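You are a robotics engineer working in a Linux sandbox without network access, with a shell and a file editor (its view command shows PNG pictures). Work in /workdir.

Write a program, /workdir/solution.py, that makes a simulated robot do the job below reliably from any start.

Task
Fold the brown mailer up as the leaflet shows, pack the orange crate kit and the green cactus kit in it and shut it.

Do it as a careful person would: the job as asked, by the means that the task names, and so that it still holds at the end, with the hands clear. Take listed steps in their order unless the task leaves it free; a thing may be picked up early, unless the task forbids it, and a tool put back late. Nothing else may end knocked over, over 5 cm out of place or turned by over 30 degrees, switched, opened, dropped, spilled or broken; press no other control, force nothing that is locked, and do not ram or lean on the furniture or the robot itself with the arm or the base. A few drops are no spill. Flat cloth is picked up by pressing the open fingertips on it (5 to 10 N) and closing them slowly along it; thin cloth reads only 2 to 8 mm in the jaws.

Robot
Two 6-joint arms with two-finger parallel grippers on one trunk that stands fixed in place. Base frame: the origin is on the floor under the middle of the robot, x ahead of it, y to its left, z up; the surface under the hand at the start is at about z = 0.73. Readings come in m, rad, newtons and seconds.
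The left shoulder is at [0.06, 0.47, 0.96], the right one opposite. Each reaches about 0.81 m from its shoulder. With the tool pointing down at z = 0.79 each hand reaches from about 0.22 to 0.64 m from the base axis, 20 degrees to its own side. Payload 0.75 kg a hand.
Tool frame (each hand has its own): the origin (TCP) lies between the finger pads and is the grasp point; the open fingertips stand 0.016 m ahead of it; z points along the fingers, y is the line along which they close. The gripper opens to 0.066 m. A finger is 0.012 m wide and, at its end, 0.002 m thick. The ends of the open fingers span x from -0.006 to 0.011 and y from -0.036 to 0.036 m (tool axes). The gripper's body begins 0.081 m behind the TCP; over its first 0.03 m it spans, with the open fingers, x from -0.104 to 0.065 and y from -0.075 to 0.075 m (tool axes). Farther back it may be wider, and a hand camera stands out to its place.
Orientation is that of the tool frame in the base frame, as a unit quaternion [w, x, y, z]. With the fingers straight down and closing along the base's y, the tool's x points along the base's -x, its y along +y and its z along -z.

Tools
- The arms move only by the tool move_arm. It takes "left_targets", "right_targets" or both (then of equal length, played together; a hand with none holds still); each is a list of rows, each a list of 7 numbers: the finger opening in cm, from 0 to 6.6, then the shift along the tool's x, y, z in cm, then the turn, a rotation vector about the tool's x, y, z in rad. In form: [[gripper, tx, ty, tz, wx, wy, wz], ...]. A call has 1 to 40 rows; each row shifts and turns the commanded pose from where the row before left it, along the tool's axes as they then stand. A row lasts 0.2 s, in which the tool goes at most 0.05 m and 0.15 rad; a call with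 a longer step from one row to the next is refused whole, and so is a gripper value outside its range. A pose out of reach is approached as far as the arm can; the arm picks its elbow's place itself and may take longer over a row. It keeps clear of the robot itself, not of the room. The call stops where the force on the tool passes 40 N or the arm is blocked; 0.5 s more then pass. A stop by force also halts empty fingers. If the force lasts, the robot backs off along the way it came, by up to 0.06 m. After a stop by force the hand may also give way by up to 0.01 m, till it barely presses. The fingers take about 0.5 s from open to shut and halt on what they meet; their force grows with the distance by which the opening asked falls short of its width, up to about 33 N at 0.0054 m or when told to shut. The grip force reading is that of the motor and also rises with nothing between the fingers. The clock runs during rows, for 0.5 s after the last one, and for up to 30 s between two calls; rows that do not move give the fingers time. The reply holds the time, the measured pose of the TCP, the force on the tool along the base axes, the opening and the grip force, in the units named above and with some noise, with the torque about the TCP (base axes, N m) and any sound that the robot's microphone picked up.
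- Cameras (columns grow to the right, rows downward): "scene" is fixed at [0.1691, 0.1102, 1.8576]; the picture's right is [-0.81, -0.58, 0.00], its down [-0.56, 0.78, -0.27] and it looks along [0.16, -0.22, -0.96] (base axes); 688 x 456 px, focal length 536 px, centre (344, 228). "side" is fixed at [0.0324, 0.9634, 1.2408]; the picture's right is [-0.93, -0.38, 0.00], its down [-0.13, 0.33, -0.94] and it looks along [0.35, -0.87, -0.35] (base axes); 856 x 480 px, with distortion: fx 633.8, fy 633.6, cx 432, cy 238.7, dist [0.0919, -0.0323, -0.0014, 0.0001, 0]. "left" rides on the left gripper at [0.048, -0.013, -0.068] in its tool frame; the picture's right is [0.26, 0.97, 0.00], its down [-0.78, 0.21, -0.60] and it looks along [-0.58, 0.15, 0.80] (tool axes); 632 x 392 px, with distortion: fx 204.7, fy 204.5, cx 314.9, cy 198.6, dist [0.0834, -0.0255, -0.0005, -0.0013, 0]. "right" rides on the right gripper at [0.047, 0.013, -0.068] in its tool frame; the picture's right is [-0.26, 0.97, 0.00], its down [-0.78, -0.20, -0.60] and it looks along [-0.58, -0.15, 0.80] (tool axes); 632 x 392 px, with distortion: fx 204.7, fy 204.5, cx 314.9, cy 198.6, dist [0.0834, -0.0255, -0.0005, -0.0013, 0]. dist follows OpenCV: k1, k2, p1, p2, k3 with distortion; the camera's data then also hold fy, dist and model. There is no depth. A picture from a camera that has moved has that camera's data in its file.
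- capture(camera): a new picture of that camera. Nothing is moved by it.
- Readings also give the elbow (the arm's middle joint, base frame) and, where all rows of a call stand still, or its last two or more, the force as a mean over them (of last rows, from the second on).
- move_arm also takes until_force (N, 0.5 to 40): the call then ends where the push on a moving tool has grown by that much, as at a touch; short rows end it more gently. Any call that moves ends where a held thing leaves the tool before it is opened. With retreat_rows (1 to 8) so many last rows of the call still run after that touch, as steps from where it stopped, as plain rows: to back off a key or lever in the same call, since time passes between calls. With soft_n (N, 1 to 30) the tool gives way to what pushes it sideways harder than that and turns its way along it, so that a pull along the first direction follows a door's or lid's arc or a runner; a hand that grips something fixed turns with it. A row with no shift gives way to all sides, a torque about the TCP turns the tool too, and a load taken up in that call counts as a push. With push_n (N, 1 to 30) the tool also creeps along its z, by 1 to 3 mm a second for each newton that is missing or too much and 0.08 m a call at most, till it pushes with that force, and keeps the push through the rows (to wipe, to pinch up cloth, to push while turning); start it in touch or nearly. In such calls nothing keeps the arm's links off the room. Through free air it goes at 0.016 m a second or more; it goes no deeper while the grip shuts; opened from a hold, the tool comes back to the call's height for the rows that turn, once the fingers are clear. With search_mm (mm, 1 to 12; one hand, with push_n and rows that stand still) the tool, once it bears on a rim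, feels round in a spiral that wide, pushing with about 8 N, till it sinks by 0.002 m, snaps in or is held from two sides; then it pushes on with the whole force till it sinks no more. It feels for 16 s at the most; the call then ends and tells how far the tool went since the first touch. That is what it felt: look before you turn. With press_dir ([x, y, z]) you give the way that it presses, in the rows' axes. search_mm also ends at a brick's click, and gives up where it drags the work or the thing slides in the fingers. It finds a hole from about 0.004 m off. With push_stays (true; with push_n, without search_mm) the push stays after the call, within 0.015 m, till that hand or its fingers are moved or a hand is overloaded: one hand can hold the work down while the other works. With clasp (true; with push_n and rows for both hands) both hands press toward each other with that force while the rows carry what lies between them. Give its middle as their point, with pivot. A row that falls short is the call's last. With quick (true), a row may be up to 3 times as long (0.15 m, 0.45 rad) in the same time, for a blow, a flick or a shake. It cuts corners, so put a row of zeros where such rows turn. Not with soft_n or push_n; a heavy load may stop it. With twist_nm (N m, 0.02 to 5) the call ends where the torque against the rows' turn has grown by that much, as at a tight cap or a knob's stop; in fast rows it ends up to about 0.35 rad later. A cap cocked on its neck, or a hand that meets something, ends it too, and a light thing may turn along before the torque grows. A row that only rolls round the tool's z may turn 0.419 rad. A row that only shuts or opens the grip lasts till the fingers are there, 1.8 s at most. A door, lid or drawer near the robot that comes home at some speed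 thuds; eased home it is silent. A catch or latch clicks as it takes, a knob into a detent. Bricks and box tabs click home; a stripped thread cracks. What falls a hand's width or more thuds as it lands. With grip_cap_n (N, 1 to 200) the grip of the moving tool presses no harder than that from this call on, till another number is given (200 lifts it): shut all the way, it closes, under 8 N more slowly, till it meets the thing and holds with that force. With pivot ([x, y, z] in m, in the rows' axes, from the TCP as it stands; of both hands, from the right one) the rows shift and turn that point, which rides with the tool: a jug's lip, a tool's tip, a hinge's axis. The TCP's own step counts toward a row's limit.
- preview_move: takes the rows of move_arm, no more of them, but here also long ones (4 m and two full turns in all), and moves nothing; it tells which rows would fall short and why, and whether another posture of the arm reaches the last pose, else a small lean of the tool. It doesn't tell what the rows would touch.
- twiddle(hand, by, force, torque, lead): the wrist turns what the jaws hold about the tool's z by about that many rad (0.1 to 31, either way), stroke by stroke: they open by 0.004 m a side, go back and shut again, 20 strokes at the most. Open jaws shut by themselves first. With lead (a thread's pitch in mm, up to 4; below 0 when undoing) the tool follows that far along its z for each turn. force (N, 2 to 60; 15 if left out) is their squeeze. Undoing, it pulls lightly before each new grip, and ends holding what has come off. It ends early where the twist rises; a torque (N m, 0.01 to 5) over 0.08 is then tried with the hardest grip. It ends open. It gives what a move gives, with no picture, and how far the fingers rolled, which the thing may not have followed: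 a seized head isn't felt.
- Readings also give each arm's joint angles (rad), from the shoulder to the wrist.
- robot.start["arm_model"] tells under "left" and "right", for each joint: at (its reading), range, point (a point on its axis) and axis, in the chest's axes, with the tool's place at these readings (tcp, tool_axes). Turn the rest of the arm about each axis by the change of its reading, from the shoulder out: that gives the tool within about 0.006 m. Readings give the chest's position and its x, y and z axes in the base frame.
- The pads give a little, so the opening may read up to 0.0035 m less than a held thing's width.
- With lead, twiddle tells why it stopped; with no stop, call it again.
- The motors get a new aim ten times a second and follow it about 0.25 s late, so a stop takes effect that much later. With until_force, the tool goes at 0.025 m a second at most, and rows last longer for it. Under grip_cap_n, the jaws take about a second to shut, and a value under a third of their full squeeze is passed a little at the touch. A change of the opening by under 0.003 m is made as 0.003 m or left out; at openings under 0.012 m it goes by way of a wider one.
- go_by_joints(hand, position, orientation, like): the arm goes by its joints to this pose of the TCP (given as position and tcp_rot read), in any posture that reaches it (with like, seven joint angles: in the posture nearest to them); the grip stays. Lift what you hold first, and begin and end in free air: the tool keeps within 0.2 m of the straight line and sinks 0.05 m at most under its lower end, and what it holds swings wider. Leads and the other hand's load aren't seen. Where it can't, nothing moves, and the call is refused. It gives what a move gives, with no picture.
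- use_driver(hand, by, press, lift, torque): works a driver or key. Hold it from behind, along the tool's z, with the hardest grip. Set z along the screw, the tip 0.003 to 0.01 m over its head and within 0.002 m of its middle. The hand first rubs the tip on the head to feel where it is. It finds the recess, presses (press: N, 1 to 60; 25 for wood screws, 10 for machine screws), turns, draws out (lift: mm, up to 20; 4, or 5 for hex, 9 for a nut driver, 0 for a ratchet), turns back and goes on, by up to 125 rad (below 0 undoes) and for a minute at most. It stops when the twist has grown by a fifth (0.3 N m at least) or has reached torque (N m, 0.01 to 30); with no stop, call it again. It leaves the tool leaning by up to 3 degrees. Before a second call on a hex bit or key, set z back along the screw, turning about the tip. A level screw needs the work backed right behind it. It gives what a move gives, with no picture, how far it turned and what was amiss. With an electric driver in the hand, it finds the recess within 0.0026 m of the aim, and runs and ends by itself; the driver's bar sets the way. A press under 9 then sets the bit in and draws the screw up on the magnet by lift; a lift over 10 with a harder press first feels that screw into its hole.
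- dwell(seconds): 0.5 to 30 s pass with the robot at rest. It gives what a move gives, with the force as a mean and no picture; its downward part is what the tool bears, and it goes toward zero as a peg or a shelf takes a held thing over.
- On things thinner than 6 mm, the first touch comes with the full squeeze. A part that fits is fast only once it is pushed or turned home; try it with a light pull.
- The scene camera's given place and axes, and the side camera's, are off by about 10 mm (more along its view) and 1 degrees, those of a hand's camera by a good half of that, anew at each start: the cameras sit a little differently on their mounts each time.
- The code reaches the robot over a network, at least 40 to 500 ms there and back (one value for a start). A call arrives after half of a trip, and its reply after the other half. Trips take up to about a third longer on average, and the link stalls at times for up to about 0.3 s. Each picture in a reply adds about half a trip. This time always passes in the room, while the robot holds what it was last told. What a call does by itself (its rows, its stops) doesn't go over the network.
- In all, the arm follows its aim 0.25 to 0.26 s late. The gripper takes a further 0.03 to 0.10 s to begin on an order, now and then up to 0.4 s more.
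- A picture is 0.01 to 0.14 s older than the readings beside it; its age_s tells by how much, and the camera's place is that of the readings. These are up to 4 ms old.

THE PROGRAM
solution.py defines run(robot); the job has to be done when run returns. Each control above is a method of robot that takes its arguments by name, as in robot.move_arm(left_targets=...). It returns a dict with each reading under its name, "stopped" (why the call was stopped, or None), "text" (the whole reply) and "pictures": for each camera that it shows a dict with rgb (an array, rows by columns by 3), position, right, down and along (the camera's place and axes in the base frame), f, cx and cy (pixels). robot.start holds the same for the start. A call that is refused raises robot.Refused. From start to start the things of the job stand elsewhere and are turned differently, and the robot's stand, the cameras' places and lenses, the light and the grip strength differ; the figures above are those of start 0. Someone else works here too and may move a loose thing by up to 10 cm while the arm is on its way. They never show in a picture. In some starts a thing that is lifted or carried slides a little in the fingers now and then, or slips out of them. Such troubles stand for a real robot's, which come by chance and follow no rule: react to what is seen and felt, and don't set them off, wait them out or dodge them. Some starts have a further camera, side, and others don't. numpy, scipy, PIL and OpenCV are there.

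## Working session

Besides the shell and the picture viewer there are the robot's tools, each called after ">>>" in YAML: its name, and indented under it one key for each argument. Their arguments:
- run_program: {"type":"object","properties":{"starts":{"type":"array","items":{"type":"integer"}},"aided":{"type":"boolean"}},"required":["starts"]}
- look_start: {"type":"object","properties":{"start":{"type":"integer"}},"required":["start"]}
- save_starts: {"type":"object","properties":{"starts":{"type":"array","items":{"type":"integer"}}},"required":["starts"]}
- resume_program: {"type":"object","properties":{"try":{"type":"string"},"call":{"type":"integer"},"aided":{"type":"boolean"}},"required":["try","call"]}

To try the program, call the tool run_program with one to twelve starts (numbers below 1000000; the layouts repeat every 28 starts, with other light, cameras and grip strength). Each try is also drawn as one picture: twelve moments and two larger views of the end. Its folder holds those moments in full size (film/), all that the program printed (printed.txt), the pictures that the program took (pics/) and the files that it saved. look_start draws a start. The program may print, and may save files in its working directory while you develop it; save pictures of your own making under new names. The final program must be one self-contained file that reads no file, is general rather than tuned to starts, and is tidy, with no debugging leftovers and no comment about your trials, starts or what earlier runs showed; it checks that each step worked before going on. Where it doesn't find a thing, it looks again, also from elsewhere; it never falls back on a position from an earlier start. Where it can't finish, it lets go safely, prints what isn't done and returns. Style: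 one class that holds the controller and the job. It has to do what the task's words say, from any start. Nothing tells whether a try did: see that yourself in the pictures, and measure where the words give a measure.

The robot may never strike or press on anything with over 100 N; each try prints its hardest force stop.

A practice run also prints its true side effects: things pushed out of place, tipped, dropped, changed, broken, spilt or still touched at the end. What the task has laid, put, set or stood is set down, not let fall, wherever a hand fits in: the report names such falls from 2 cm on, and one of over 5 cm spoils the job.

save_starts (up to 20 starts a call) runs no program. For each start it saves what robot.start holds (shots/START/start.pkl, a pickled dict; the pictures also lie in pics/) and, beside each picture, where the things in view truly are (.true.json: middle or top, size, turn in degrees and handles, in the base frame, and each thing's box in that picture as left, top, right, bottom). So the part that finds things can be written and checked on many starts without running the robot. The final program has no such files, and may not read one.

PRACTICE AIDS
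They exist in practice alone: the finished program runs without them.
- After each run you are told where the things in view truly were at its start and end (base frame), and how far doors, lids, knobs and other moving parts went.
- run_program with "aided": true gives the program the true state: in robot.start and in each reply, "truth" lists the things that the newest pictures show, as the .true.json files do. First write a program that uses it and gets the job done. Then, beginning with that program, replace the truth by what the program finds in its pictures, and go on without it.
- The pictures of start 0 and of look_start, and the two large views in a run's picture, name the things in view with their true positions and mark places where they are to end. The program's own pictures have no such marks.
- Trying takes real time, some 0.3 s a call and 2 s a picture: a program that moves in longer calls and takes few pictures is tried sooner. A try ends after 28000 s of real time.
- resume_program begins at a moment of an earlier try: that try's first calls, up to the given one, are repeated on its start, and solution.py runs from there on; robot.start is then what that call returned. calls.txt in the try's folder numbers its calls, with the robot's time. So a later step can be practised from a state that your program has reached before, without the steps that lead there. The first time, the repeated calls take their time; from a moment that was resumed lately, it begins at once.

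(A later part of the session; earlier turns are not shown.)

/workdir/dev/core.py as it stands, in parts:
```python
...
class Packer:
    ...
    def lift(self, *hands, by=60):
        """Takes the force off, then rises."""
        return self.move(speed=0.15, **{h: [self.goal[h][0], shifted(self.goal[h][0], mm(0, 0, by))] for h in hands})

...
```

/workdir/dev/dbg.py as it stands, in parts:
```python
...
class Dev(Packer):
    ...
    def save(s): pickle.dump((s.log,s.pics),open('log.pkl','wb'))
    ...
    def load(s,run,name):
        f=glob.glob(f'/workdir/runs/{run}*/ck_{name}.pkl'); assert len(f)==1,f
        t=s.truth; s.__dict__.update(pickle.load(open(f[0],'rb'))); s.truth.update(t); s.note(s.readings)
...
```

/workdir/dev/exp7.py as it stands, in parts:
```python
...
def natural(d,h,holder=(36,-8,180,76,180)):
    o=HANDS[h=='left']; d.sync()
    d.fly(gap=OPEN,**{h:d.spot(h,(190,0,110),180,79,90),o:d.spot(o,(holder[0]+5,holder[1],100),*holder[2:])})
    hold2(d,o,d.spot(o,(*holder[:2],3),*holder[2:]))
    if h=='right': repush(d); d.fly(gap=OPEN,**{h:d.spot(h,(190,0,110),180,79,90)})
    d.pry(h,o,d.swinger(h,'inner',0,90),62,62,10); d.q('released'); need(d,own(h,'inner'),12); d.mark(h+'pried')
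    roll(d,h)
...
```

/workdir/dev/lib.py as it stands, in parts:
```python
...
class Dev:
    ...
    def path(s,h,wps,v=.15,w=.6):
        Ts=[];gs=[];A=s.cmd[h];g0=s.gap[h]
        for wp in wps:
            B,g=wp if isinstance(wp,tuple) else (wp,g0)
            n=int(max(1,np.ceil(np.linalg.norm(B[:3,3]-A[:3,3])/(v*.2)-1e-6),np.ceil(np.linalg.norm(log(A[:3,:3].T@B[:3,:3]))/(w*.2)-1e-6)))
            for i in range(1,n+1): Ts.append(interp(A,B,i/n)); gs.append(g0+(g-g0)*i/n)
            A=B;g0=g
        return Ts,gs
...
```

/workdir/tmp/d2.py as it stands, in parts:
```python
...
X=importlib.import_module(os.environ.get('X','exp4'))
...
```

```bash
cd /workdir; cat src/o_hands.py; cat dev/exp7.py; cat dev/dbg.py
```

```text
class Hands:
    def spot(self, hand, point, azimuth=180, slope=90, roll=90):
        """A fingertip pose in the mailer's frame (mm, degrees), given for the right hand, mirrored for the left."""
        mirror = np.diag([SIDE[hand], 1, 1])
        return self.mailer() @ pose(mirror @ mm(*point), mirror @ facing(azimuth, slope, roll) @ np.diag([1, SIDE[hand], 1]))

    def toward(self, hand, vector):
        """A direction in the mailer's frame, given for the right hand, in base axes."""
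        return self.mailer()[:3, :3] @ np.multiply(vector, [SIDE[hand], 1, 1])

    def route(self, hand, frames):
        """These poses, with more between them so that the wrist takes wide turns the way that its joints allow."""
        last, q = self.goal[hand][0], self.planned[hand]
        for frame in frames:
            end = inverse(inv(self.shoulder[hand]) @ frame, q)
            if apart(last, frame)[1] > 1.5:
                for share in (1 / 3, 2 / 3):
                    yield pose(between(last, frame, share)[:3, 3], forward(q + share * (end - q))[0][:3, :3])
            yield frame
            last, q = frame, end

    def fly(self, gap=None, **goals):
        """A move through free air."""
        paths = {h: [(frame, gap) for frame in self.route(h, g if isinstance(g, list) else [g])]
                 for h, g in goals.items()}
        return self.move(speed=0.24, spin=0.72, free=True, **paths)

    def hold(self, hand, frame, force=16):
        """Presses the shut fingers on the card."""
        self.fly(gap=0, **{hand: shifted(frame, mm(0, 0, 25))})
        return self.move(speed=0.06, **{hand: [frame, (frame, 0, [0, 0, -force])]})

    def lift(self, *hands, by=60):
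        """Takes the force off, then rises."""
        return self.move(speed=0.15, **{h: [self.goal[h][0], shifted(self.goal[h][0], mm(0, 0, by))] for h in hands})

    def drag(self, hand, by):
        """Slides the mailer under the hand that holds it."""
        frame, gap, force = self.goal[hand]
        start, end = self.tip(hand), shifted(frame, by)
        pull = force - 0.4 * force[2] * unit(by)
        self.move(speed=0.1, **{hand: [(frame, gap, pull), (end, gap, pull), (end, gap, force)]})
        self.state[PART["mailer"]][:2] += (self.tip(hand) - start)[:2, 3]
        self.doubt(0.004, 2)

    def on(self, hand, name, point, change):
        """Where a point of a panel (mm, in the flat blank) goes if some creases change; all as for the right hand."""
        mirror = np.array([SIDE[hand], 1, 1])
        fold = self.fold | {own(hand, key): angle for key, angle in change.items()}
        return folded(own(hand, name), point * mirror, fold) * mirror

    def swinger(self, hand, name, place, roll, slope=79, pitch=0):
        """Makes key frames that put the outer pad's tip under a panel, at a radius and angle about its crease."""
        _, point, axis, _ = PANELS[own("right", name)]
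        out = np.array([-axis[1], axis[0], 0])
        crease = np.r_[point + place * np.abs(axis), 0]
        azimuth = np.degrees(np.arctan2(-out[1], -out[0]))

        def key(radius, angle, height=0.0, push=0.0, gap=OPEN):
            root, tip = self.on(hand, name, crease + np.outer([0, radius], out), {name: angle})
            frame = self.spot(hand, tip + [0, 0, height], azimuth, slope, roll) @ pose(rotation=turn(1, pitch))
            across = frame[:3, 1] * np.sign(frame[2, 1])
            return shifted(frame, across * gap / 2), gap, self.toward(hand, push * unit(root - tip))
        return key

    def pry(self, hand, holder, key, reach, degrees, squeeze=9):
        """Lifts a flat panel by its edge: the pad stands on the table, presses on the edge and swings up with it."""
        self.fly(gap=OPEN, **{hand: key(reach + 6, 0, 25)[0]})
        self.move(speed=0.04, **{hand: [key(reach + 6, 0, -2.5), key(reach + 1, 0, -2.5)]})
        frame, gap, force = self.goal[holder]

        def braced(*keys):
            return {hand: list(keys), holder: [(frame, gap, force - 0.8 * k[2] * [1, 1, 0]) for k in keys]}

        self.move(**braced(*[key(reach, 0, -2, push) for push in np.linspace(0, squeeze, 4)[1:]]))
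        self.probe("pressed")
        self.move(**braced(*[key(reach, angle, 0, squeeze) for angle in np.linspace(5, degrees, int(degrees / 6))]))
        self.probe("pried")
        self.move(**braced(key(reach, degrees), key(reach + 10, degrees, 4), key(reach + 20, degrees, 8)))

    def probe(self, tag):
        pass
from exp6 import *
import exp6
from exp4 import both
def top(d,h,N=7,holder=(36,-8,180,76,180)):
    o=HANDS[h=='left']; d.sync()
    d.fly(gap=OPEN,**{h:d.spot(h,(190,0,110),180,79,90),o:d.spot(o,(holder[0]+5,holder[1],100),*holder[2:])})
    hold2(d,o,d.spot(o,(*holder[:2],3),*holder[2:]))
    key=d.swinger(h,'top',0,90); r=69
    d.fly(gap=OPEN,**{h:key(r+6,0,25)[0]})
    d.move(speed=.04,**{h:[key(r+6,0,-2.5),key(r+1,0,-2.5)]})
    both(d,h,o,[key(r,0,-2,p) for p in np.linspace(0,N,4)[1:]],3,'press')
    both(d,h,o,[key(r,a,0,N) for a in np.linspace(5,62,10)],5,'pry')
    d.move(**{h:[key(r,62),key(r+10,55,4),key(r+16,30,4)],o:(*d.goal[o][:2],[0,0,-18])}); d.q('released'); need(d,own(h,'top'),10)
    d.fold[own(h,'top')]=0
    at0=sweeper(d,h,'top',0,90,69,14); at=lambda a,**k:at0(a,np.interp(a,[40,100,150],[OPEN,.034,.024]),np.interp(a,[90,150],[79,65]),**k)
    d.move(speed=.1,**{h:[at(18,off=10,depth=-10),at(18,off=10)]})
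    steps(d,[(*at(a)[:2],d.toward(h,np.interp(a,[20,30,60,100],[1,3,3,0])*(turn(1,-a)@[-1,0,.3]))) for a in np.linspace(24,168,16)],3,hand=h); d.dwell(2); d.q('top')
    d.move(speed=.12,**{h:[at(a) for a in (130,110)]}); d.move(speed=.02,**{h:[at(a) for a in (90,75)]}); d.fly(gap=OPEN,**{h:d.spot(h,(150,0,85),180,79,90)}); d.q('L'); d.fold[own(h,'top')]=88; d.pic(h); d.mark(h+'top')
def repush(d,top=99):
    d.sync(); d.readfold('back','front'); b=d.fold['back']
    def at(a,x=55,off=3): return d.spot('right',d.on('right','back',(x,56.5+58,-off),{'back':a,'lid':0}),203,24,24)
    d.fly(gap=0,right=[d.spot('right',(180,30,115),190,50,60),d.spot('right',(180,100,80),190,26,30),at(b-18,160)])
    d.move(speed=.1,right=[at(b-18)])
    steps(d,[at(a) for a in np.linspace(b,top,5)]+[(at(top),0,d.toward('right',[0,-3,0]))],6); d.dwell(6); d.q('top')
    d.move(right=at(top)); steps(d,[at(a) for a in (85,72)],8,speed=.006); steps(d,[at(60),at(60,170)],8,speed=.1)
    def ft(a,x=55): return d.spot('right',d.on('right','front',(x,-56.5-52,-3),{'front':a}),165,45,90)
    d.fly(right=[d.spot('right',(180,30,115),185,45,60),d.spot('right',(150,-95,110),170,45,90),ft(50)])
    steps(d,[ft(a) for a in np.linspace(65,top,5)]+[(ft(top),0,d.toward('right',[0,2,0]))],6); d.dwell(6); d.q('top')
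    d.move(right=ft(top)); steps(d,[ft(a) for a in (85,72)],8,speed=.006); steps(d,[ft(55),d.spot('right',(150,-95,110),170,45,90)],8,speed=.1); d.readfold('back','front'); d.mark('repushed')
def e2(a): return np.array([np.cos(rad(a)),np.sin(rad(a))])
def chain(phi,t,i,s):
    return np.array([88,1.5])+63*e2(phi)+7*e2(phi+t)+s*e2(phi+t+i)+1.5*e2(phi+t+i-90)
def Akey(d,h,phi,t,i,s,slope,gap,y=-10):
    th=phi+t+i; face=slope+23
    A=chain(phi,t,i,s) if th>=face else chain(phi,t,i,62)-(62-s)*e2(face)
    A=A+2*e2(slope-90)*(th<190); A[1]=max(A[1],5)
    m=A+gap/2*e2(slope-90)
    return d.spot(h,(m[0],y,m[1]),180,slope,90)@pose(rotation=turn(1,np.interp(slope,[55,75],[0,-15]))),gap/1000
def natural(d,h,holder=(36,-8,180,76,180)):
    o=HANDS[h=='left']; d.sync()
    d.fly(gap=OPEN,**{h:d.spot(h,(190,0,110),180,79,90),o:d.spot(o,(holder[0]+5,holder[1],100),*holder[2:])})
    hold2(d,o,d.spot(o,(*holder[:2],3),*holder[2:]))
    if h=='right': repush(d); d.fly(gap=OPEN,**{h:d.spot(h,(190,0,110),180,79,90)})
    d.pry(h,o,d.swinger(h,'inner',0,90),62,62,10); d.q('released'); need(d,own(h,'inner'),12); d.mark(h+'pried')
    roll(d,h)
def roll(d,h):
    K=lambda *a:Akey(d,h,*a); G=lambda:f"g{d.readings[h+'_finger_gap']*1000:.1f} f{d.readings[h+'_grasp_force']} "+d.err(h)
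    T=K(0,0,20,38,48,0)[0]
    d.fly(gap=0,**{h:[shifted(T,d.toward(h,mm(25,0,25))),shifted(T,d.toward(h,mm(15,0,0)))]}); d.fold[own(h,'inner')]=0
    steps(d,[K(0,3,30,38,48,0),K(5,6,42,38,50,0),K(15,8,45,38,55,0),K(30,8,45,38,60,0),K(50,8,45,38,70,0),K(70,8,45,38,80,0),K(85,8,45,38,88,0),K(92,12,50,38,90,0)],2,hand=h,tag='up',speed=.1)
    steps(d,[K(91,22,52,39,90,62),K(91,22,52,39,70,60),K(91,40,55,41,70,58),K(90,60,55,43,72,54),K(90,75,62,45,78,42),K(90,80,75,46,85,29),K(90,80,88,47,90,19),K(90,85,92,48,90,12)],1,hand=h,tag='roll',rest=1)
    J=lambda g,z:(d.spot(h,(89.5-g/2,-10,z),180,90,90)@pose(rotation=turn(1,-15)),g/1000)
    d.move(rest=3,**{h:(J(10,17)[0],0)}); d.q('shut '+G()); d.mark(h+'shut')
    if 'click' not in d.heard:
        d.move(rest=1,grip=11,**{h:(J(10,17)[0],0)})
        for f in (20,32): d.move(rest=2,**{h:(J(10,17)[0],0,[0,0,-f])}); d.q(f'down {f} '+G())
        d.move(**{h:(J(10,14)[0],0)})
    d.move(speed=.05,grip=200,rest=3,**{h:[J(g,14) for g in (16,22,30)]}); d.q('opened '+G()); d.pic(h); d.mark(h+'opened')
import pickle,os,glob,time
from core import *
import core
np.set_printoptions(precision=1,suppress=True,linewidth=170)
class Spy:
    def __init__(s,robot,dev): s._r=robot; s._d=dev; s.start=robot.start; s.Refused=robot.Refused
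    def __getattr__(s,n):
        f=getattr(s._r,n)
        def g(**k):
            r=f(**k); s._d.spy(n,k,r); return r
        return g
def start_no(): return int(os.getcwd().split('start')[-1].split('_')[0])
class Dev(Packer):
    def __init__(s,robot):
        s.out=open('log.txt','w'); s.truth={}; s.seen={}; s.log=[]; s.pics={}; s.ncall=0; s.tagname=''
        s.spy('start',{},robot.start); Packer.__init__(s,Spy(robot,s))
    def p(s,*a): print(*a,file=s.out,flush=True)
    def spy(s,n,k,r):
        if n!='start': s.ncall+=1
        if 'truth' in r:
            s.seen={t['name'].replace('brown mailer ',''):t for t in r['truth']}; s.truth.update(s.seen)
        if r.get('stopped'): s.p('   STOPPED',r['stopped'][:110])
        for l in r.get('text','').split('\n'):
            if any(w in l for w in('sound','heard','short','click','reach')): s.p('   TEXT',l[:200])
        if n=='capture':
            c=k['camera']; p=r['pictures'][c]; name=f'{len(s.pics):02d}{s.tagname}_{c}'
            s.pics[name]=dict(p,truth=r.get('truth'),alltruth=dict(s.truth),joints={h:s.joints[h].copy() for h in HANDS},state=s.state.copy(),spread=s.spread.copy(),fold=dict(s.fold),tcp={h:s.read_tcp(h) for h in HANDS},gaps={h:s.readings[h+'_finger_gap'] for h in HANDS},shoulder=s.shoulder)
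            cv2.imwrite(f'p_{name}.png',p['rgb'][:,:,::-1])
        else: s.log.append({a:b for a,b in r.items() if a not in('pictures','text','arm_model')})
    def pic(s,c,tag=''):
        s.tagname=tag; p=s.robot.capture(camera=c)['pictures'][c]; s.tagname=''; return p
    def save(s): pickle.dump((s.log,s.pics),open('log.pkl','wb'))
    def angles(s):
        return ' '.join(f"{''.join(w[0] for w in n.split()) if ' ' in n else n}={t['now']:.0f}" for n,t in sorted(s.seen.items()) if 'now' in t and abs(t['now'])>.5)
    def true_box(s):
        t=s.truth['brown mailer']; return pose([*t['centre'][:2],.73],turn(2,t['yaw']))
    def q(s,tag=''):
        m=s.truth.get('brown mailer',{}); s.p(f"{s.ncall} {s.readings['clock']:.0f}s",tag,'|',*m.get('centre',[]),m.get('yaw'),m.get('tilt'),s.angles())
    def err(s,h):
        T=s.tip(h);G=s.goal[h][0]; return f"{h[0]} e{(T-G)[:3,3]*1000} r{np.degrees(rotvec(T[:3,:3]@G[:3,:3].T))} F{np.array(s.readings[h+'_ft_force'])}"
    SKIP=('robot','out','log','pics','readings','truth','seen')
    def mark(s,name):
        pickle.dump({k:v for k,v in s.__dict__.items() if k not in s.SKIP}|{'truth':s.truth},open(f'ck_{name}.pkl','wb')); s.p(f'CHECKPOINT {name} call {s.ncall} clock {s.readings["clock"]}')
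    def load(s,run,name):
        f=glob.glob(f'/workdir/runs/{run}*/ck_{name}.pkl'); assert len(f)==1,f
        t=s.truth; s.__dict__.update(pickle.load(open(f[0],'rb'))); s.truth.update(t); s.note(s.readings)
def lean(az,el,roll=0):
    """tool pointing toward azimuth az, el below level; roll 0: hand camera underneath/behind, rail level"""
    return turn(2,az)@turn(1,90+el)@turn(2,roll)
def _probe(s,tag): s.q(tag); s.p('     ',s.err('left'),'|',s.err('right'))
Dev.probe=_probe
def _dwell(s,t): s.note(s.robot.dwell(seconds=t))
Dev.dwell=_dwell
def _sync(s,reset=False):
    """stand-in for a look: moves the estimate by what the box has truly moved"""
    m=s.truth['brown mailer']; t=np.array([*m['centre'][:2],rad(m['yaw'])])
    if reset: s.gauge=s.state[-3:]-t; s.gauge[2]=0
    else: s.state[-3:]=t+s.gauge
Dev.sync=_sync
LONG={'front':'front wall','back':'back wall','lid':'lid','tuck':'tuck flap'}
for h in HANDS: LONG.update({f'{h} outer':f'{h} outer wall',f'{h} top':f'{h} wall top',f'{h} inner':f'{h} inner wall',f'{h} wing':f'{h} lid wing',f'{h} front ear':f'{h} front ear',f'{h} back ear':f'{h} back ear'})
def _readfold(s,*names):
    for n in names or LONG:
        if LONG[n] in s.truth: s.fold[n]=s.truth[LONG[n]]['now']
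Dev.readfold=_readfold
```

>>> resume_program:
  try: "027_start49"
  call: 118
  aided: true

```text
start 49: the program ran to its end; ended at 278 s after 22 calls; force stops 1, the hardest at 40 N; side effects: mailer is still touched; picture: runs/034_start49/film.png
truly, at the start (base frame, m): brown mailer middle [0.297, -0.045, 0.731], turned -93.0 degrees; orange crate kit middle [0.491, 0.193, 0.738], turned -96.0 degrees; brown mailer inside top [0.301, -0.046, 0.733], turned -93.0 degrees; green cactus kit middle [0.346, 0.296, 0.739], turned -103.0 degrees; pink-potted cactus middle [0.43, 0.365, 0.753], turned -81.0 degrees; blue-potted cactus middle [0.49, 0.365, 0.745], turned -63.0 degrees; yellow-potted cactus middle [0.49, 0.425, 0.747], turned -72.0 degrees; red-potted cactus middle [0.43, 0.425, 0.745], turned -90.0 degrees; white-potted cactus middle [0.55, 0.365, 0.749], turned -45.0 degrees; black-potted cactus middle [0.55, 0.425, 0.753], turned -54.0 degrees; bare slate base middle [0.487, 0.55, 0.738], turned -90.0 degrees; brown mailer front wall middle [0.209, -0.04, 0.731], turned to 0.0 degrees (shut 90.0, open 0.0); brown mailer right outer wall middle [0.29, -0.165, 0.731], turned to -0.0 degrees (shut 90.0, open 0.0); brown mailer back wall middle [0.385, -0.051, 0.731], turned to -0.0 degrees (shut 90.0, open 0.0); brown mailer right front ear middle [0.204, -0.15, 0.731], turned to -0.0 degrees (shut 90.0, open 0.0); brown mailer right wall top middle [0.288, -0.2, 0.731], turned to 0.0 degrees (shut 90.0, open 0.0)
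truly, at the end (base frame, m): brown mailer middle [0.413, -0.013, 0.731], turned -103.0 degrees; orange crate kit middle [0.53, 0.207, 0.738], turned -66.0 degrees; brown mailer inside top [0.417, -0.014, 0.733], turned -103.0 degrees; green cactus kit middle [0.346, 0.296, 0.739], turned -103.0 degrees; brown mailer front wall middle [0.346, 0.002, 0.76], turned to 67.7 degrees (shut 90.0, open 0.0); brown mailer back wall middle [0.478, -0.027, 0.762], turned to 71.7 degrees (shut 90.0, open 0.0); brown mailer right front ear middle [0.346, -0.096, 0.768], turned to 64.0 degrees (shut 90.0, open 0.0); brown mailer right inner wall middle [0.372, -0.197, 0.731], turned to -0.0 degrees (shut 90.0, open 0.0); brown mailer right back ear middle [0.435, -0.108, 0.768], turned to 82.5 degrees (shut 90.0, open 0.0); brown mailer right wall top middle [0.379, -0.164, 0.731], turned to 0.0 degrees (shut 90.0, open 0.0); brown mailer left front ear middle [0.369, 0.11, 0.759], turned to -4.5 degrees (shut 90.0, open 0.0); brown mailer left outer wall middle [0.439, 0.104, 0.732], turned to 0.0 degrees (shut 90.0, open 0.0); brown mailer right outer wall middle [0.387, -0.13, 0.731], turned to 0.0 degrees (shut 90.0, open 0.0); brown mailer right lid wing middle [0.475, -0.121, 0.849], turned to 50.9 degrees (shut 90.0, open 0.0); brown mailer left back ear middle [0.502, 0.08, 0.76], turned to -1.1 degrees (shut 90.0, open 0.0); brown mailer lid middle [0.511, -0.035, 0.841], turned to -8.0 degrees (shut 90.0, open 0.0)
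truly, parts that move: brown mailer front wall turns from 90 (shut) to 0 (open) degrees: 0 at the start, 0 to 80 on the way, 67.7 at the end; brown mailer right outer wall turns from 90 (shut) to 0 (open) degrees: -0 at the start, -0 to 0.2 on the way, 0 at the end; brown mailer back wall turns from 90 (shut) to 0 (open) degrees: -0 at the start, -0 to 84.4 on the way, 71.7 at the end; brown mailer right front ear turns from 90 (shut) to 0 (open) degrees: -0 at the start, -0 to 80.9 on the way, 64 at the end; brown mailer right wall top turns from 90 (shut) to 0 (open) degrees: 0 at the start, -0.1 to 0 on the way, 0 at the end; brown mailer right inner wall turns from 90 (shut) to 0 (open) degrees: -0.2 at the start, -0.2 to -0 on the way, -0 at the end; brown mailer left front ear turns from 90 (shut) to 0 (open) degrees: -4.5 at the start, -4.5 to -4.5 on the way, -4.5 at the end; brown mailer left outer wall turns from 90 (shut) to 0 (open) degrees: 0 at the start, 0 to 0.5 on the way, 0 at the end
```

```bash
cd /workdir; dev/L 34 | sed -E 's/ (lbe|lfe|lid|rlw)=[-0-9]+//g' | cut -c1-220
```

```text
124 232s r e[4.3 -8.3 -5.2] F[14.8 -0.7 -9.1] g0.0 | 0.401 -0.042 -102.0 0 bw=84 fw=71 rbe=83 rfe=81
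125 238s top | 0.4 -0.042 -102.0 0 bw=84 fw=71 rbe=83 rfe=81
127 244s r e[0.9 1.5 -0.2] F[-9.9 -2.2 4.5] g0.0 | 0.4 -0.042 -102.0 0 bw=77 fw=71 rbe=83 rfe=81 tf=-1
128 247s r e[-0.2 1.8 -1.5] F[9. 1.7 -8.1] g0.0 | 0.4 -0.042 -102.0 0 bw=77 fw=71 rbe=83 rfe=81
 STOPPED stopped in row 16 (right hand): the force on the tool passed its limit at 40 N (the readings are from after th
130 253s r e[9.4 -7.2 2.1] F[-5. -4.2 3.9] g0.0 | 0.405 -0.038 -104.0 0 bw=75 fw=80 rbe=83 rfe=75
131 260s top | 0.405 -0.038 -104.0 0 bw=75 fw=80 rbe=83 rfe=75
133 265s r e[3.6 -4.5 4.5] F[3.7 2.1 0.7] g0.0 | 0.405 -0.038 -104.0 0 bw=75 fw=62 rbe=83 rfe=57
134 268s r e[-0.4 -3.7 2.8] F[3.4 3.5 -5.] g0.0 | 0.402 -0.04 -103.0 0 bw=74 fw=68 rbe=83 rfe=64
CHECKPOINT repushed call 134 clock 267.6
138 273s pressed | 0.405 -0.02 -103.0 0 bw=73 fw=68 rbe=83 rfe=64
 l e[-34.7 -31.4 1.1] F[-4.2 5.7 1.4] | r e[-5.8 22.6 5.7] F[-3.9 -4. 2.]
139 276s pried | 0.405 -0.02 -103.0 0 bw=73 fw=68 rbe=83 rfe=64
 l e[-24.7 -22.9 0.1] F[1.3 -4.1 -0.5] | r e[-6.8 6.7 -0.7] F[-3.2 -3. -1.4]
140 278s released | 0.413 -0.013 -103.0 0 bw=72 fw=68 rbe=82 rfe=64
FAILED right inner -0.0
```

View /workdir/runs/034_start49/film.png

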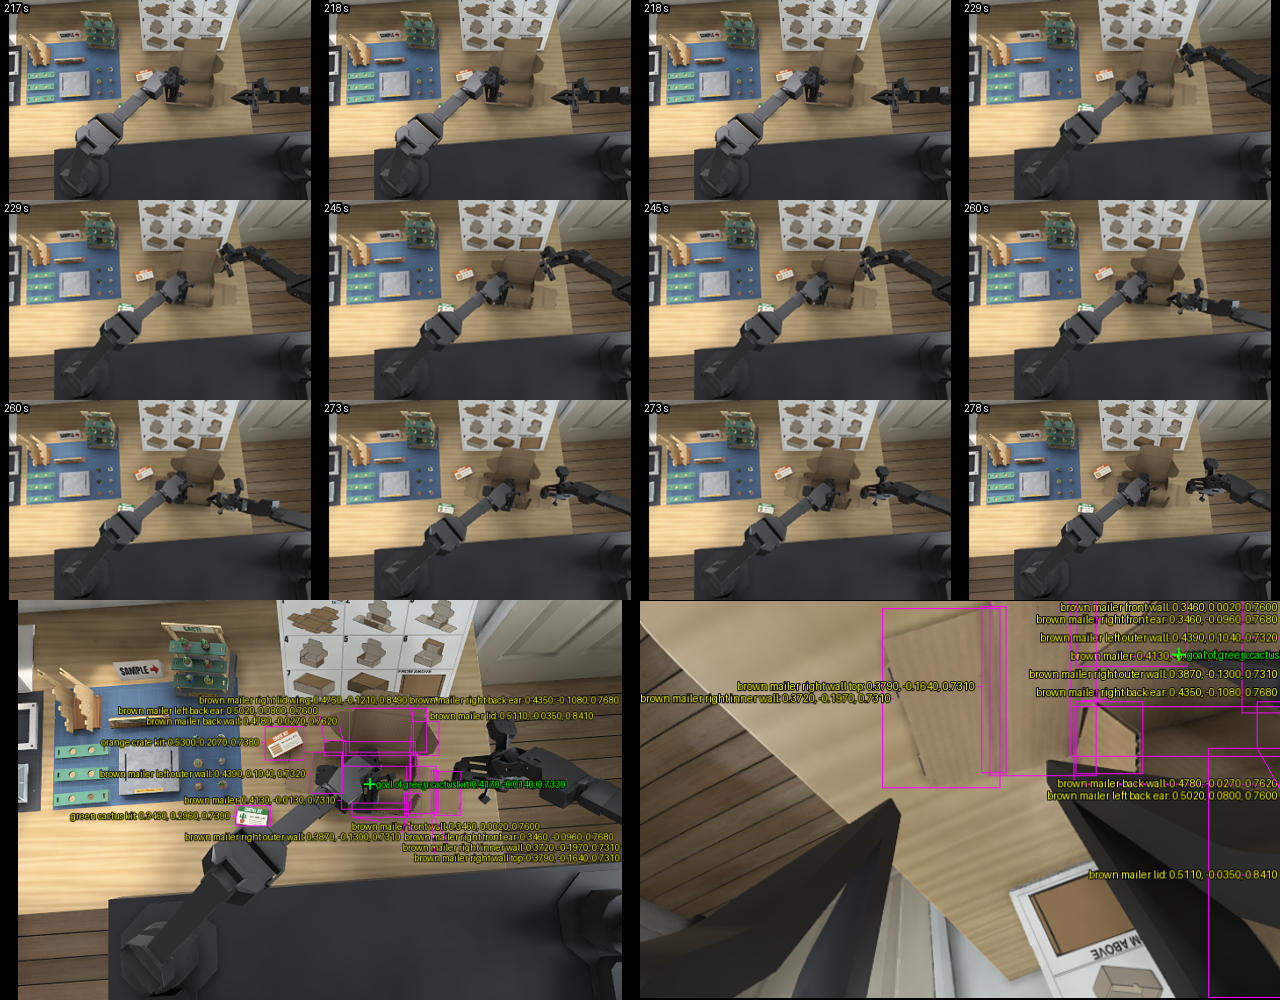

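```bash
cd /workdir; sed -i 's/def natural(d,h,holder=(36,-8,180,76,180)):/def natural(d,h,holder=(25,-8,180,72,180),re=False):/; s/    if h==.right.: repush(d); d.fly/    if re: repush(d); d.fly/' dev/exp7.py
cat > solution.py <<'E'
import sys; sys.path.insert(0,'/workdir/dev')
from dbg import *
import exp7 as X
def run(robot):
    d=Dev(robot)
    try: d.load('034_start49','repushed'); d.ncall=134; d.lift('left',by=30); X.natural(d,'right')
    except RuntimeError: pass
    finally: d.save()
E
cat dev/exp6.py | head -120; cat dev/exp2.py | head -30; cat tmp/d2.py
```

```text
from core import *
from exp1 import calibrate,relook,VIEWS
from exp2 import steps,pinch_wing
from exp3 import PUSH
from exp4 import swing
from exp5 import start,lift_lid,sweeper,jaws
import exp5
P=dict(eartop=158,s=38,down=19)
def need(d,name,least):
    d.readfold(name)
    if not hasattr(d,'snaps') and d.fold.get(name,0)<least: d.p('FAILED',name,d.fold.get(name)); raise RuntimeError(name)
def hold2(d,h,frame,gap=.04,force=18):
    d.fly(gap=gap,**{h:shifted(frame,mm(0,0,25))}); d.move(speed=.06,**{h:[frame,(frame,gap,[0,0,-force])]})
def lever(d,h,name,place,roll,reach,tops=(26,36,36),grip=15,down=19):
    _,point,axis,_=PANELS[own('right',name)]; out=np.array([-axis[1],axis[0],0]); O=d.toward(h,out)
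    az=np.degrees(np.arctan2(-out[1],-out[0]))
    key=lambda r,z,sl:d.swinger(h,name,place,roll,sl)(r,0,z)[0]
    F=[0,0,-down]; G=lambda:f"g{d.readings[h+'_finger_gap']*1000:.1f} f{d.readings[h+'_grasp_force']} "+d.err(h)
    d.fly(gap=OPEN,**{h:key(reach+9,20,81)}); d.move(speed=.04,**{h:[key(reach+9,-1.5,81),key(reach-9,-1.5,81)]}); d.q('edge '+G())
    pad=d.tip(h); o=pad[:3,3]+pad[:3,1]*np.sign(pad[:3,1]@O)*.033; o[2]=TABLE
    def at(a,gap=.065):
        R=d.spot(h,(0,0,0),az,87.4+a,roll)[:3,:3]; ac=R[:,1]*np.sign(R[:,1]@O)
        return pose(o-ac*.033 if a<0 else o-O*.0655+[0,0,.003]+ac*gap/2,R)
    d.move(**{h:[(at(-5),OPEN,np.multiply(F,.5)),(at(-2),OPEN,F),(at(0),OPEN,F)]})
    for top in tops:
        d.move(grip=9,**{h:(at(0),.044,F)}); d.q("squeezed "+G()); g=d.readings[h+'_finger_gap']
        d.move(grip=grip,spin=.5,rest=2,**{h:[(at(a,g),.044,F) for a in np.linspace(1.5,top,7)]}); d.q(f"a{top} "+G())
        d.move(spin=.6,**{h:[(at(top-14,g),.044,F),(at(top-20),OPEN,F),(at(0),OPEN,F)]}); d.q('opened '+G())
    d.move(grip=200,speed=.1,**{h:[at(0),shifted(at(0),O*.008+[0,0,.05])]}); d.q('left it')
def lever_front(d):
    d.fly(gap=OPEN,left=d.spot('left',(170,-20,110),180,80,0),right=[d.spot('right',(130,0,130),180,85,0),d.spot('right',(60,-80,80),90,85,-90)])
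    d.sync(); d.pic('right'); lever(d,'right','front',45,-90,63.5); d.fold['front']=28; d.fly(right=d.spot('right',(110,-70,100),90,85,-90)); d.pic('right'); need(d,'front',12); d.mark('pried')
def back(d,top=165):
    d.sync(); d.readfold('back'); b=d.fold['back']
    def at(a,x=48,off=3):
        r,az,sl,roll=[np.interp(a,PUSH[:,0],c) for c in PUSH.T[1:]]
        push=np.interp(a,[b,90,115,130],[0,2,2.5,5])
        return d.spot('right',d.on('right','back',(x,56.5+r,-off),{'back':a,'lid':0}),az,sl,roll),0,push*d.toward('right',turn(0,a)[:,2])
    d.fly(gap=0,right=[d.spot('right',(150,0,120),190,60,60),d.spot('right',(170,80,110),190,30,40),at(b-10,160)[0]])
    d.fly(gap=0,left=d.spot('left',(30,-35,80),90,65,-90)); d.hold('left',d.spot('left',(0,-40,3),90,56,-90),20); d.pic('left'); d.pic('right')
    d.move(speed=.1,right=[at(b-10)[0]]); d.fold.update(back=0)
    steps(d,[at(a) for a in np.linspace(b,top,14)],14); d.dwell(8); d.q('top '+d.err('left'))
    steps(d,[at(a)[0] for a in np.linspace(top,66,8)[1:]],8,speed=.1); d.move(right=at(66,160)[0])
    d.fold.update({'back':77,'lid':-10}); d.q('out'); d.pic('left'); d.pic('right'); d.lift('left',by=70); need(d,'back',70); d.mark('back')
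def front(d,top=155):
    d.sync(); d.readfold('back','lid','front'); f=d.fold['front']
    d.fly(left=d.spot('left',(55,-95,80),90,79,-90),right=[d.spot('right',(180,40,110),190,40,50),d.spot('right',(100,20,90),180,55,80)])
    d.hold('right',d.spot('right',(70,24,3),178,56,83),22)
    at=sweeper(d,'left','front',55,-90,63.5,14)
    d.move(speed=.1,left=[at(f,off=9,depth=-25),at(f,off=9)]); d.fold['front']=0
    def push(a):
        T,g,_=at(a,gap=np.interp(a,[40,90],[OPEN,.025])); return T,g,d.toward('left',np.interp(a,[f,35,90,150],[0,3,3,3])*turn(0,-a)[:,2]+[0,np.interp(a,[f,35,70],[1.5,2,0]),0])
    steps(d,[push(a) for a in np.linspace(f,top,16)],4,hand='left'); d.dwell(8); d.q('top')
    d.move(speed=.1,left=[at(a,.025) for a in np.linspace(top,68,6)[1:]]+[at(68,.025,depth=-25)]); d.fold['front']=77
    d.fly(left=d.spot('left',(130,-70,130),90,79,-90)); d.lift('right',by=75); d.pic('left'); d.pic('right'); d.pic('scene'); d.q(); need(d,'front',65); d.mark('front')
def ear(d,h,name):
    s=1 if name=='back ear' else -1; d.sync(); top=P['eartop']
    def at(a,r=40,out=0,z=0):
        p=d.on(h,name,(85+r,s*(56.5+36),-3),{name:a})
        return shifted(d.spot(h,p,180+s*np.interp(a,[0,90,150],[8,-5,-8]),26,25),d.toward(h,mm(out,0,z)))
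    d.fly(gap=0,**{h:[at(-28,38,55,25),at(-28,38)]}); d.fold[own(h,name)]=-90
    steps(d,[at(a) for a in np.linspace(-10,top,12)],6,hand=h); d.dwell(2); d.q('top')
    d.move(speed=.12,**{h:[at(a) for a in np.linspace(top,72,5)[1:]]+[at(72,40,70,25)]}); d.fold[own(h,name)]=88; d.q('done'); d.pic(h); need(d,own(h,name),70)
def ears(d,h,holder):
    o=HANDS[h=='left']; d.sync(); d.readfold('back','lid','front')
    d.fly(**{h:[d.spot(h,(160,0,110),180,60,60),d.spot(h,(190,30,75),180,26,25)],o:d.spot(o,(holder[0]+20,holder[1],100),*holder[2:])})
    hold2(d,o,d.spot(o,(*holder[:2],3),*holder[2:])); d.pic(h); d.pic(o)
    ear(d,h,'back ear'); ear(d,h,'front ear'); d.lift(o,by=85); d.pic(o); d.pic('scene'); d.mark(h+'ears')
def side(d,h,holder=(36,-8,180,76,180)):
    o=HANDS[h=='left']; d.sync()
    d.fly(gap=OPEN,**{h:d.spot(h,(190,0,110),180,79,90),o:d.spot(o,(holder[0]+5,holder[1],100),*holder[2:])})
    hold2(d,o,d.spot(o,(*holder[:2],3),*holder[2:])); d.pic(h)
    d.pry(h,o,d.swinger(h,'inner',0,90),62,78,10); d.q('released'); need(d,own(h,'inner'),18)
    at0=sweeper(d,h,'inner',0,90,62,14); at=lambda a,**k:at0(a,np.interp(a,[40,100,150],[OPEN,.034,.024]),np.interp(a,[90,150],[79,65]),**k)
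    d.move(speed=.1,**{h:[at(25,off=10,depth=-10),at(25,off=10)]})
    steps(d,[at(a) for a in np.linspace(28,160,14)],14,hand=h); d.dwell(2); d.q('top')
    d.move(speed=.12,**{h:[at(a) for a in (130,110,90,75)]}); d.fly(gap=OPEN,**{h:d.spot(h,(150,0,78),180,79,90)}); d.q('L'); d.fold[own(h,'inner')]=88; d.pic(h)
    at=swing(d,h,o,'outer',0,90,71.5,92,[(35,71.5,79,66),(65,60,79,66),(88,60,65,66)],n=16); d.dwell(4); d.q('top'); d.pic(h)
    d.move(speed=.12,**{h:[at(a,0) for a in (70,55,42)]})
    d.fly(**{h:[d.spot(h,(140,0,115),180,70,90)]}); d.q('clear'); d.fold[own(h,'outer')]=50; d.pic(h); need(d,own(h,'outer'),40); d.mark(h+'L')
def roll(d,h):
    s=P['s']; d.sync()
    def tips(a,rel,u):
        e=lambda t:np.array([np.cos(rad(t)),np.sin(rad(t))]); c=np.array([88,1.5])
        return c+u*e(a)+1.5*e(a-90),c+70*e(a)+s*e(a+rel)+1.5*e(a+rel-90)
    def at(a,rel,u): return jaws(d,h,*tips(a,rel,u))
    T,g=jaws(d,h,(131,35),(102,76)); d.fly(gap=g,**{h:[d.spot(h,(175,0,110),180,45,90),T@pose(mm(0,0,-40))]})
    d.fold[own(h,'outer')]=0
    steps(d,[(T,g),jaws(d,h,(112,47),(80,76)),jaws(d,h,(89.5,48),(52,74)),at(90,105,46),at(90,120,42),at(90,135,38),at(90,150,34),at(90,162,32),jaws(d,h,(89.5,31),(79,31))],1,hand=h,tag='roll',rest=1); d.pic(h)
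    T=jaws(d,h,(89.5,31),(80.5,31))[0]
    d.move(rest=3,**{h:(T,.0)}); d.q(f"squeezed {d.readings[h+'_finger_gap']} "+d.err(h)); d.mark(h+'squeezed')
    for f in (10,20): d.move(rest=2,**{h:(T,0,[0,0,-f])}); d.q(f'down {f} '+d.err(h))
    d.pic(h); d.pic(HANDS[h=='left'])
def B(d): lever_front(d); back(d); front(d); ears(d,'right',(55,-10,180,62,180)); side(d,'right'); roll(d,'right')
def repush(d,top=97):
    d.sync(); d.readfold('back','front'); b=d.fold['back']
    def at(a,x=55,off=3):
        r,az,sl,roll=[np.interp(a,PUSH[:,0],c) for c in PUSH.T[1:]]
        return d.spot('right',d.on('right','back',(x,56.5+58,-off),{'back':a,'lid':0}),az,max(sl,22),roll)
    d.fly(gap=0,right=[d.spot('right',(180,30,115),190,50,60),d.spot('right',(180,100,80),190,26,30),at(b-18,160)])
    d.move(speed=.1,right=[at(b-18)])
    steps(d,[at(a) for a in np.linspace(b,top,5)],5); d.dwell(3); d.q('top')
    steps(d,[at(a) for a in (85,70,60)]+[at(60,170)],8,speed=.1)
    def ft(a,x=55): return d.spot('right',d.on('right','front',(x,-56.5-52,-3),{'front':a}),165,45,90)
    d.fly(right=[d.spot('right',(180,30,115),185,45,60),d.spot('right',(150,-95,110),170,45,90),ft(50)])
    steps(d,[ft(a) for a in np.linspace(65,top,5)],5); d.dwell(3); d.q('top')
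    steps(d,[ft(a) for a in (85,70,55)]+[d.spot('right',(150,-95,110),170,45,90)],8,speed=.1); d.readfold('back','front'); d.mark('repushed')
def deep(d,h,y=-12):
    G=lambda:f"g{d.readings[h+'_finger_gap']*1000:.1f} f{d.readings[h+'_grasp_force']} "+d.err(h)
    J=lambda g,z:(d.spot(h,(89.5-g/2,y,z),180,90,90)@pose(rotation=turn(1,-15)),g/1000)
    d.move(speed=.05,**{h:[J(30,45),J(36,30),J(36,14)]}); d.q('deep '+G())
    d.move(speed=.05,rest=2,**{h:[J(g,14) for g in (30,24,18)]}); d.q('18 '+G())
    d.move(speed=.05,rest=4,**{h:[J(12,14),(J(10,14)[0],0)]}); d.q('shut '+G())
    d.dwell(3); d.q('dwelt '+G()); d.mark(h+'deep')
    for f in (10,20): d.move(rest=2,**{h:(J(10,14)[0],0,[0,0,-f])}); d.q(f'down {f} '+G())
    d.pic(h); d.move(**{h:J(10,14)[0]})
    d.move(speed=.05,rest=3,**{h:[J(g,14) for g in (16,22,30)]}); d.q('opened '+G()); d.pic(h)
def dragtest(d,h,y=-12):
    G=lambda:f"g{d.readings[h+'_finger_gap']*1000:.1f} f{d.readings[h+'_grasp_force']} "+d.err(h)
    J=lambda g,z,sl=90:(d.spot(h,(89.5-g/2,y,z),180,sl,90)@pose(rotation=turn(1,-15)),g/1000)
from core import *
from exp1 import calibrate,relook,VIEWS
def start(d,x=.34,y=-.03):
    d.fly(left=d.spot('left',(100,0,100)),right=d.spot('right',(170,0,100)))
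    d.hold('left',d.spot('left',(30,45,3),185,65,80)); d.q('held')
    d.drag('left',np.r_[x-d.state[-3],y-d.state[-2],0]); d.q('dragged'); d.lift('left',by=25)
def steps(d,keys,n,speed=.07,tag='',hand='right',**k):
    for i in range(0,len(keys),n): d.move(speed=speed,**{hand:keys[i:i+n]},**k); d.q(tag+' '+d.err(hand)+f" g{d.readings[hand+'_finger_gap']*1000:.1f}")
def pinch_wing(d,lean,y=180):
    key=d.swinger('right','wing',y+3,90); pitch0=d.fold.get('back',0)+d.fold.get('lid',0)
    def wk(back,pitch,gap=0,depth=22):
        return d.spot('right',d.on('right','wing',(76.5+depth,y,1.5),{'back':back,'lid':pitch-back,'wing':90}),90,90-(pitch-pitch0)-lean,0),gap
    d.move(speed=.15,right=[key(75,45,15),key(72,8),key(45,15)]); d.q('under')
    d.fold['right wing']=90; b=d.fold.get('back',0)
    d.move(speed=.08,right=[key(45,a,gap=g) for a,g in((35,.06),(55,.05),(70,.04))]+[wk(b,pitch0,.02,30),wk(b,pitch0,.012),wk(b,pitch0,0)],rest=4)
    d.q(f"pinched g{d.readings['right_finger_gap']*1000:.1f} f{d.readings['right_grasp_force']}")
    return wk
def lift_lid(d,top=70):
    d.hold('left',d.spot('left',(40,170,3),150,55,60))
    d.fly(gap=OPEN,right=d.spot('right',(135,120,70),180,79,90)); relook(d,'right'); d.sync(True)
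    d.pry('right','left',d.swinger('right','wing',183,90),55.5,80); d.q('released'); d.fold['right wing']=36
    wk=pinch_wing(d,6)
    d.lift('left',by=30); d.hold('left',d.spot('left',(45,5,3),190,50,10))
    steps(d,[wk(a,a*.9) for a in np.linspace(0,top,8)[1:]],4); steps(d,[wk(a,a*.95) for a in np.linspace(top,30,5)[1:]],4)
    d.move(right=wk(30,29,.03),rest=2); d.q('opened'); d.fold.update({'back':30,'right wing':45})
    d.move(right=[wk(30,29,.05,75)]); d.q('left it'); d.pic('right')
    d.drag('left',np.r_[.392-d.state[-3],-.015,0]); d.q('dragged'); d.sync(); d.lift('left',by=25); d.mark('lid')
def pry_front(d):
    d.fly(gap=OPEN,right=[d.spot('right',(130,20,150),180,85,45),d.spot('right',(130,-60,100),90,79,-90)],left=d.spot('left',(50,0,70),200,60,100))
    d.hold('left',d.spot('left',(-20,11,3),205,59,205))
import sys,os; sys.path.insert(0,'/workdir/dev')
from geo import *
import importlib
X=importlib.import_module(os.environ.get('X','exp4'))
class D(Dry,Packer):
    def q(s,*a): pass
    def pic(s,*a): pass
    def err(s,h): return ''
    def dwell(s,t): pass
    def p(s,*a): pass
    def mark(s,*a): pass
    def sync(s,*a): pass
    def readfold(s,*a): pass
X.relook=lambda *a:None
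d=D(R0(21)); d.verbose=bool(os.environ.get('V')); d.begin(.38,-.045,-90)
UP={'back':75,'lid':-12,'front':75,'right wing':65}|{f'{h} {e} ear':87 for h in HANDS for e in('front','back')}
d.fly(gap=OPEN,**{h:d.spot(h,(150,0,170),180,85,90) for h in HANDS})
for f in sys.argv[1:]:
    print('==',f); exec(f if '(' in f or '=' in f else f'X.{f}(d)'); print(d.rows*.2,'s')
if os.environ.get('SHOW'): d.show(*map(int,os.environ['SHOW'].split(',')))
```

>>> resume_program:
  try: "034_start49"
  call: 134
  aided: true

```text
start 49: the program ran to its end; ended at 310 s after 29 calls; force stops 2, the hardest at 40 N; side effects: mailer right side is still touched; mailer right inner is still touched; picture: runs/035_start49/film.png
truly, at the start (base frame, m): brown mailer middle [0.297, -0.045, 0.731], turned -93.0 degrees; orange crate kit middle [0.491, 0.193, 0.738], turned -96.0 degrees; brown mailer inside top [0.301, -0.046, 0.733], turned -93.0 degrees; green cactus kit middle [0.346, 0.296, 0.739], turned -103.0 degrees; pink-potted cactus middle [0.43, 0.365, 0.753], turned -81.0 degrees; blue-potted cactus middle [0.49, 0.365, 0.745], turned -63.0 degrees; yellow-potted cactus middle [0.49, 0.425, 0.747], turned -72.0 degrees; red-potted cactus middle [0.43, 0.425, 0.745], turned -90.0 degrees; white-potted cactus middle [0.55, 0.365, 0.749], turned -45.0 degrees; black-potted cactus middle [0.55, 0.425, 0.753], turned -54.0 degrees; bare slate base middle [0.487, 0.55, 0.738], turned -90.0 degrees; brown mailer front wall middle [0.209, -0.04, 0.731], turned to 0.0 degrees (shut 90.0, open 0.0); brown mailer right outer wall middle [0.29, -0.165, 0.731], turned to -0.0 degrees (shut 90.0, open 0.0); brown mailer back wall middle [0.385, -0.051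, 0.731], turned to -0.0 degrees (shut 90.0, open 0.0); brown mailer right front ear middle [0.204, -0.15, 0.731], turned to -0.0 degrees (shut 90.0, open 0.0); brown mailer right wall top middle [0.288, -0.2, 0.731], turned to 0.0 degrees (shut 90.0, open 0.0)
truly, at the end (base frame, m): brown mailer middle [0.407, -0.037, 0.731], turned -103.0 degrees; orange crate kit middle [0.52, 0.199, 0.738], turned -69.0 degrees; brown mailer inside top [0.411, -0.038, 0.733], turned -103.0 degrees; green cactus kit middle [0.346, 0.296, 0.739], turned -103.0 degrees; brown mailer right inner wall middle [0.396, -0.086, 0.786], turned to 106.1 degrees (shut 90.0, open 0.0); brown mailer right wall top middle [0.39, -0.114, 0.797], turned to 3.5 degrees (shut 90.0, open 0.0); brown mailer right outer wall middle [0.389, -0.119, 0.763], turned to 98.4 degrees (shut 90.0, open 0.0); brown mailer right front ear middle [0.348, -0.098, 0.767], turned to 119.9 degrees (shut 90.0, open 0.0); brown mailer front wall middle [0.343, -0.023, 0.761], turned to 71.9 degrees (shut 90.0, open 0.0); brown mailer right back ear middle [0.436, -0.118, 0.767], turned to 120.1 degrees (shut 90.0, open 0.0); brown mailer back wall middle [0.472, -0.052, 0.762], turned to 71.9 degrees (shut 90.0, open 0.0); brown mailer left outer wall middle [0.434, 0.08, 0.732], turned to 0.7 degrees (shut 90.0, open 0.0); brown mailer left front ear middle [0.365, 0.085, 0.76], turned to -4.5 degrees (shut 90.0, open 0.0); brown mailer left back ear middle [0.496, 0.056, 0.76], turned to -1.0 degrees (shut 90.0, open 0.0); brown mailer right lid wing middle [0.47, -0.145, 0.849], turned to 50.8 degrees (shut 90.0, open 0.0); brown mailer left wall top middle [0.441, 0.114, 0.732], turned to 0.0 degrees (shut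 90.0, open 0.0)
truly, parts that move: brown mailer front wall turns from 90 (shut) to 0 (open) degrees: 0 at the start, 0 to 80 on the way, 71.9 at the end; brown mailer right outer wall turns from 90 (shut) to 0 (open) degrees: -0 at the start, -0 to 98.8 on the way, 98.4 at the end; brown mailer back wall turns from 90 (shut) to 0 (open) degrees: -0 at the start, -0 to 84.4 on the way, 71.9 at the end; brown mailer right front ear turns from 90 (shut) to 0 (open) degrees: -0 at the start, -0 to 128.8 on the way, 119.9 at the end; brown mailer right wall top turns from 90 (shut) to 0 (open) degrees: 0 at the start, -3.8 to 14.2 on the way, 3.5 at the end; brown mailer right inner wall turns from 90 (shut) to 0 (open) degrees: -0.2 at the start, -0.3 to 109.9 on the way, 106.1 at the end; brown mailer left front ear turns from 90 (shut) to 0 (open) degrees: -4.5 at the start, -4.5 to -4.5 on the way, -4.5 at the end; brown mailer left outer wall turns from 90 (shut) to 0 (open) degrees: 0 at the start, 0 to 0.7 on the way, 0.7 at the end
```

```bash
cd /workdir; dev/L 35 | sed -E 's/ (lbe|lfe|lid|rlw)=[-0-9]+//g' | cut -c1-220
```

```text
141 278s pressed | 0.403 -0.042 -103.0 0 bw=73 fw=68 rbe=83 rfe=64
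 l e[-0.1 -0.1 0.6] F[7.7 9.5 22.1] | r e[0.3 0.8 2.8] F[-6.7 -16.7 13.4]
142 281s pried | 0.403 -0.042 -103.0 0 bw=73 fw=68 rbe=83 rfe=64 riw=15 rwt=-2
 l e[-0.4 -0.3 1.] F[7.5 0.6 20.6] | r e[-5.7 6.1 1.6] F[-4.6 -4.6 1.4]
143 282s released | 0.403 -0.042 -103.0 0 bw=73 fw=68 rbe=83 rfe=64 riw=15 rwt=-2
CHECKPOINT rightpried call 143 clock 282.2
145 285s up r e[5.9 -4.5 4.2] F[-2.6 -5. -3.3] g0.0 | 0.405 -0.039 -102.0 0 bw=73 fw=68 low=1 rbe=82 rfe=64 riw=39 rwt=10
146 287s up r e[5. -2. 4.9] F[1.2 -1.5 -5.2] g0.0 | 0.405 -0.039 -102.0 0 bw=73 fw=68 low=1 rbe=82 rfe=64 riw=47 row=23 rwt=14
147 288s up r e[2. -4.4 -1.3] F[-3.7 -7.8 2.4] g0.0 | 0.405 -0.039 -102.0 0 bw=73 fw=68 low=1 rbe=82 rfe=71 riw=63 row=53 rwt=14
148 290s up r e[1.6 -4.1 -1.2] F[-3.7 -8.6 2.8] g0.0 | 0.405 -0.039 -102.0 0 bw=73 fw=68 low=1 rbe=84 rfe=83 riw=72 row=75 rwt=14
149 291s roll r e[0.9 -0.4 2.3] F[6.3 8.5 -0.7] g62.2 | 0.405 -0.039 -102.0 0 bw=73 fw=68 low=1 rbe=85 rfe=84 riw=78 row=77 rwt=11
150 293s roll r e[-0. -2. 2.1] F[4.4 7.6 -2.5] g59.2 | 0.405 -0.039 -102.0 0 bw=73 fw=68 low=1 rbe=84 rfe=83 riw=80 row=76 rwt=11
151 295s roll r e[0.5 -1.5 -0.8] F[-4.9 -5.5 4.7] g59.2 | 0.405 -0.039 -102.0 0 bw=73 fw=68 low=1 rbe=86 rfe=85 riw=96 row=81 rwt=11
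152 296s roll r e[2.5 4.6 6.9] F[-3.4 -3.9 8.4] g55.2 | 0.405 -0.039 -102.0 0 bw=73 fw=69 low=1 rbe=89 rfe=104 riw=99 row=88 rwt=9
153 297s roll r e[4.3 11.4 17.8] F[-7.7 -6.4 20.2] g51.4 | 0.405 -0.039 -102.0 0 bw=72 fw=72 low=1 rbe=111 rfe=121 riw=110 row=96 rwt=-4
154 299s roll r e[5.8 18. 24.9] F[-5.7 -5.6 22.2] g49.1 | 0.405 -0.039 -102.0 0 bw=71 fw=74 low=1 rbe=124 rfe=129 riw=106 row=99 rwt=1
155 300s roll r e[7.1 22.9 30.1] F[-6.4 -5.2 24.8] g48.2 | 0.405 -0.039 -102.0 0 bw=71 fw=74 low=1 rbe=124 rfe=128 riw=106 row=99 rwt=1
156 301s roll r e[7.9 26.2 33.] F[2.8 11.5 24.7] g47.9 | 0.405 -0.039 -102.0 0 bw=71 fw=73 low=1 rbe=124 rfe=126 riw=107 row=99
157 302s shut g47.3 f33.2 r e[8. 26.5 33.6] F[5.3 12.9 16.8] | 0.405 -0.039 -102.0 0 bw=71 fw=73 low=1 rbe=123 rfe=124 riw=108 row=98 rwt=-1
CHECKPOINT rightshut call 157 clock 302.3
159 305s down 20 g47.7 f11.6 r e[7.8 26.1 33.] F[5.8 13.3 28.7] | 0.405 -0.039 -102.0 0 bw=71 fw=72 low=1 rbe=122 rfe=122 riw=105 row=98 rwt=2
 STOPPED stopped in row 4 (right hand): the force on the tool passed its limit at 40 N (the readings are from after the
160 306s down 32 g55.2 f0.1 r e[0. 0. 0.] F[0.3 0.4 1.4] | 0.405 -0.039 -102.0 0 bw=71 fw=72 rbe=120 rfe=116 riw=102 row=97 rwt=6
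162 310s opened g50.3 f33.3 r e[8.6 20.4 32.9] F[-11.9 -14.2 33.] | 0.407 -0.037 -103.0 0 bw=72 fw=72 low=1 rbe=120 rfe=120 riw=106 row=98 rwt=4
CHECKPOINT rightopened call 163 clock 309.5
```

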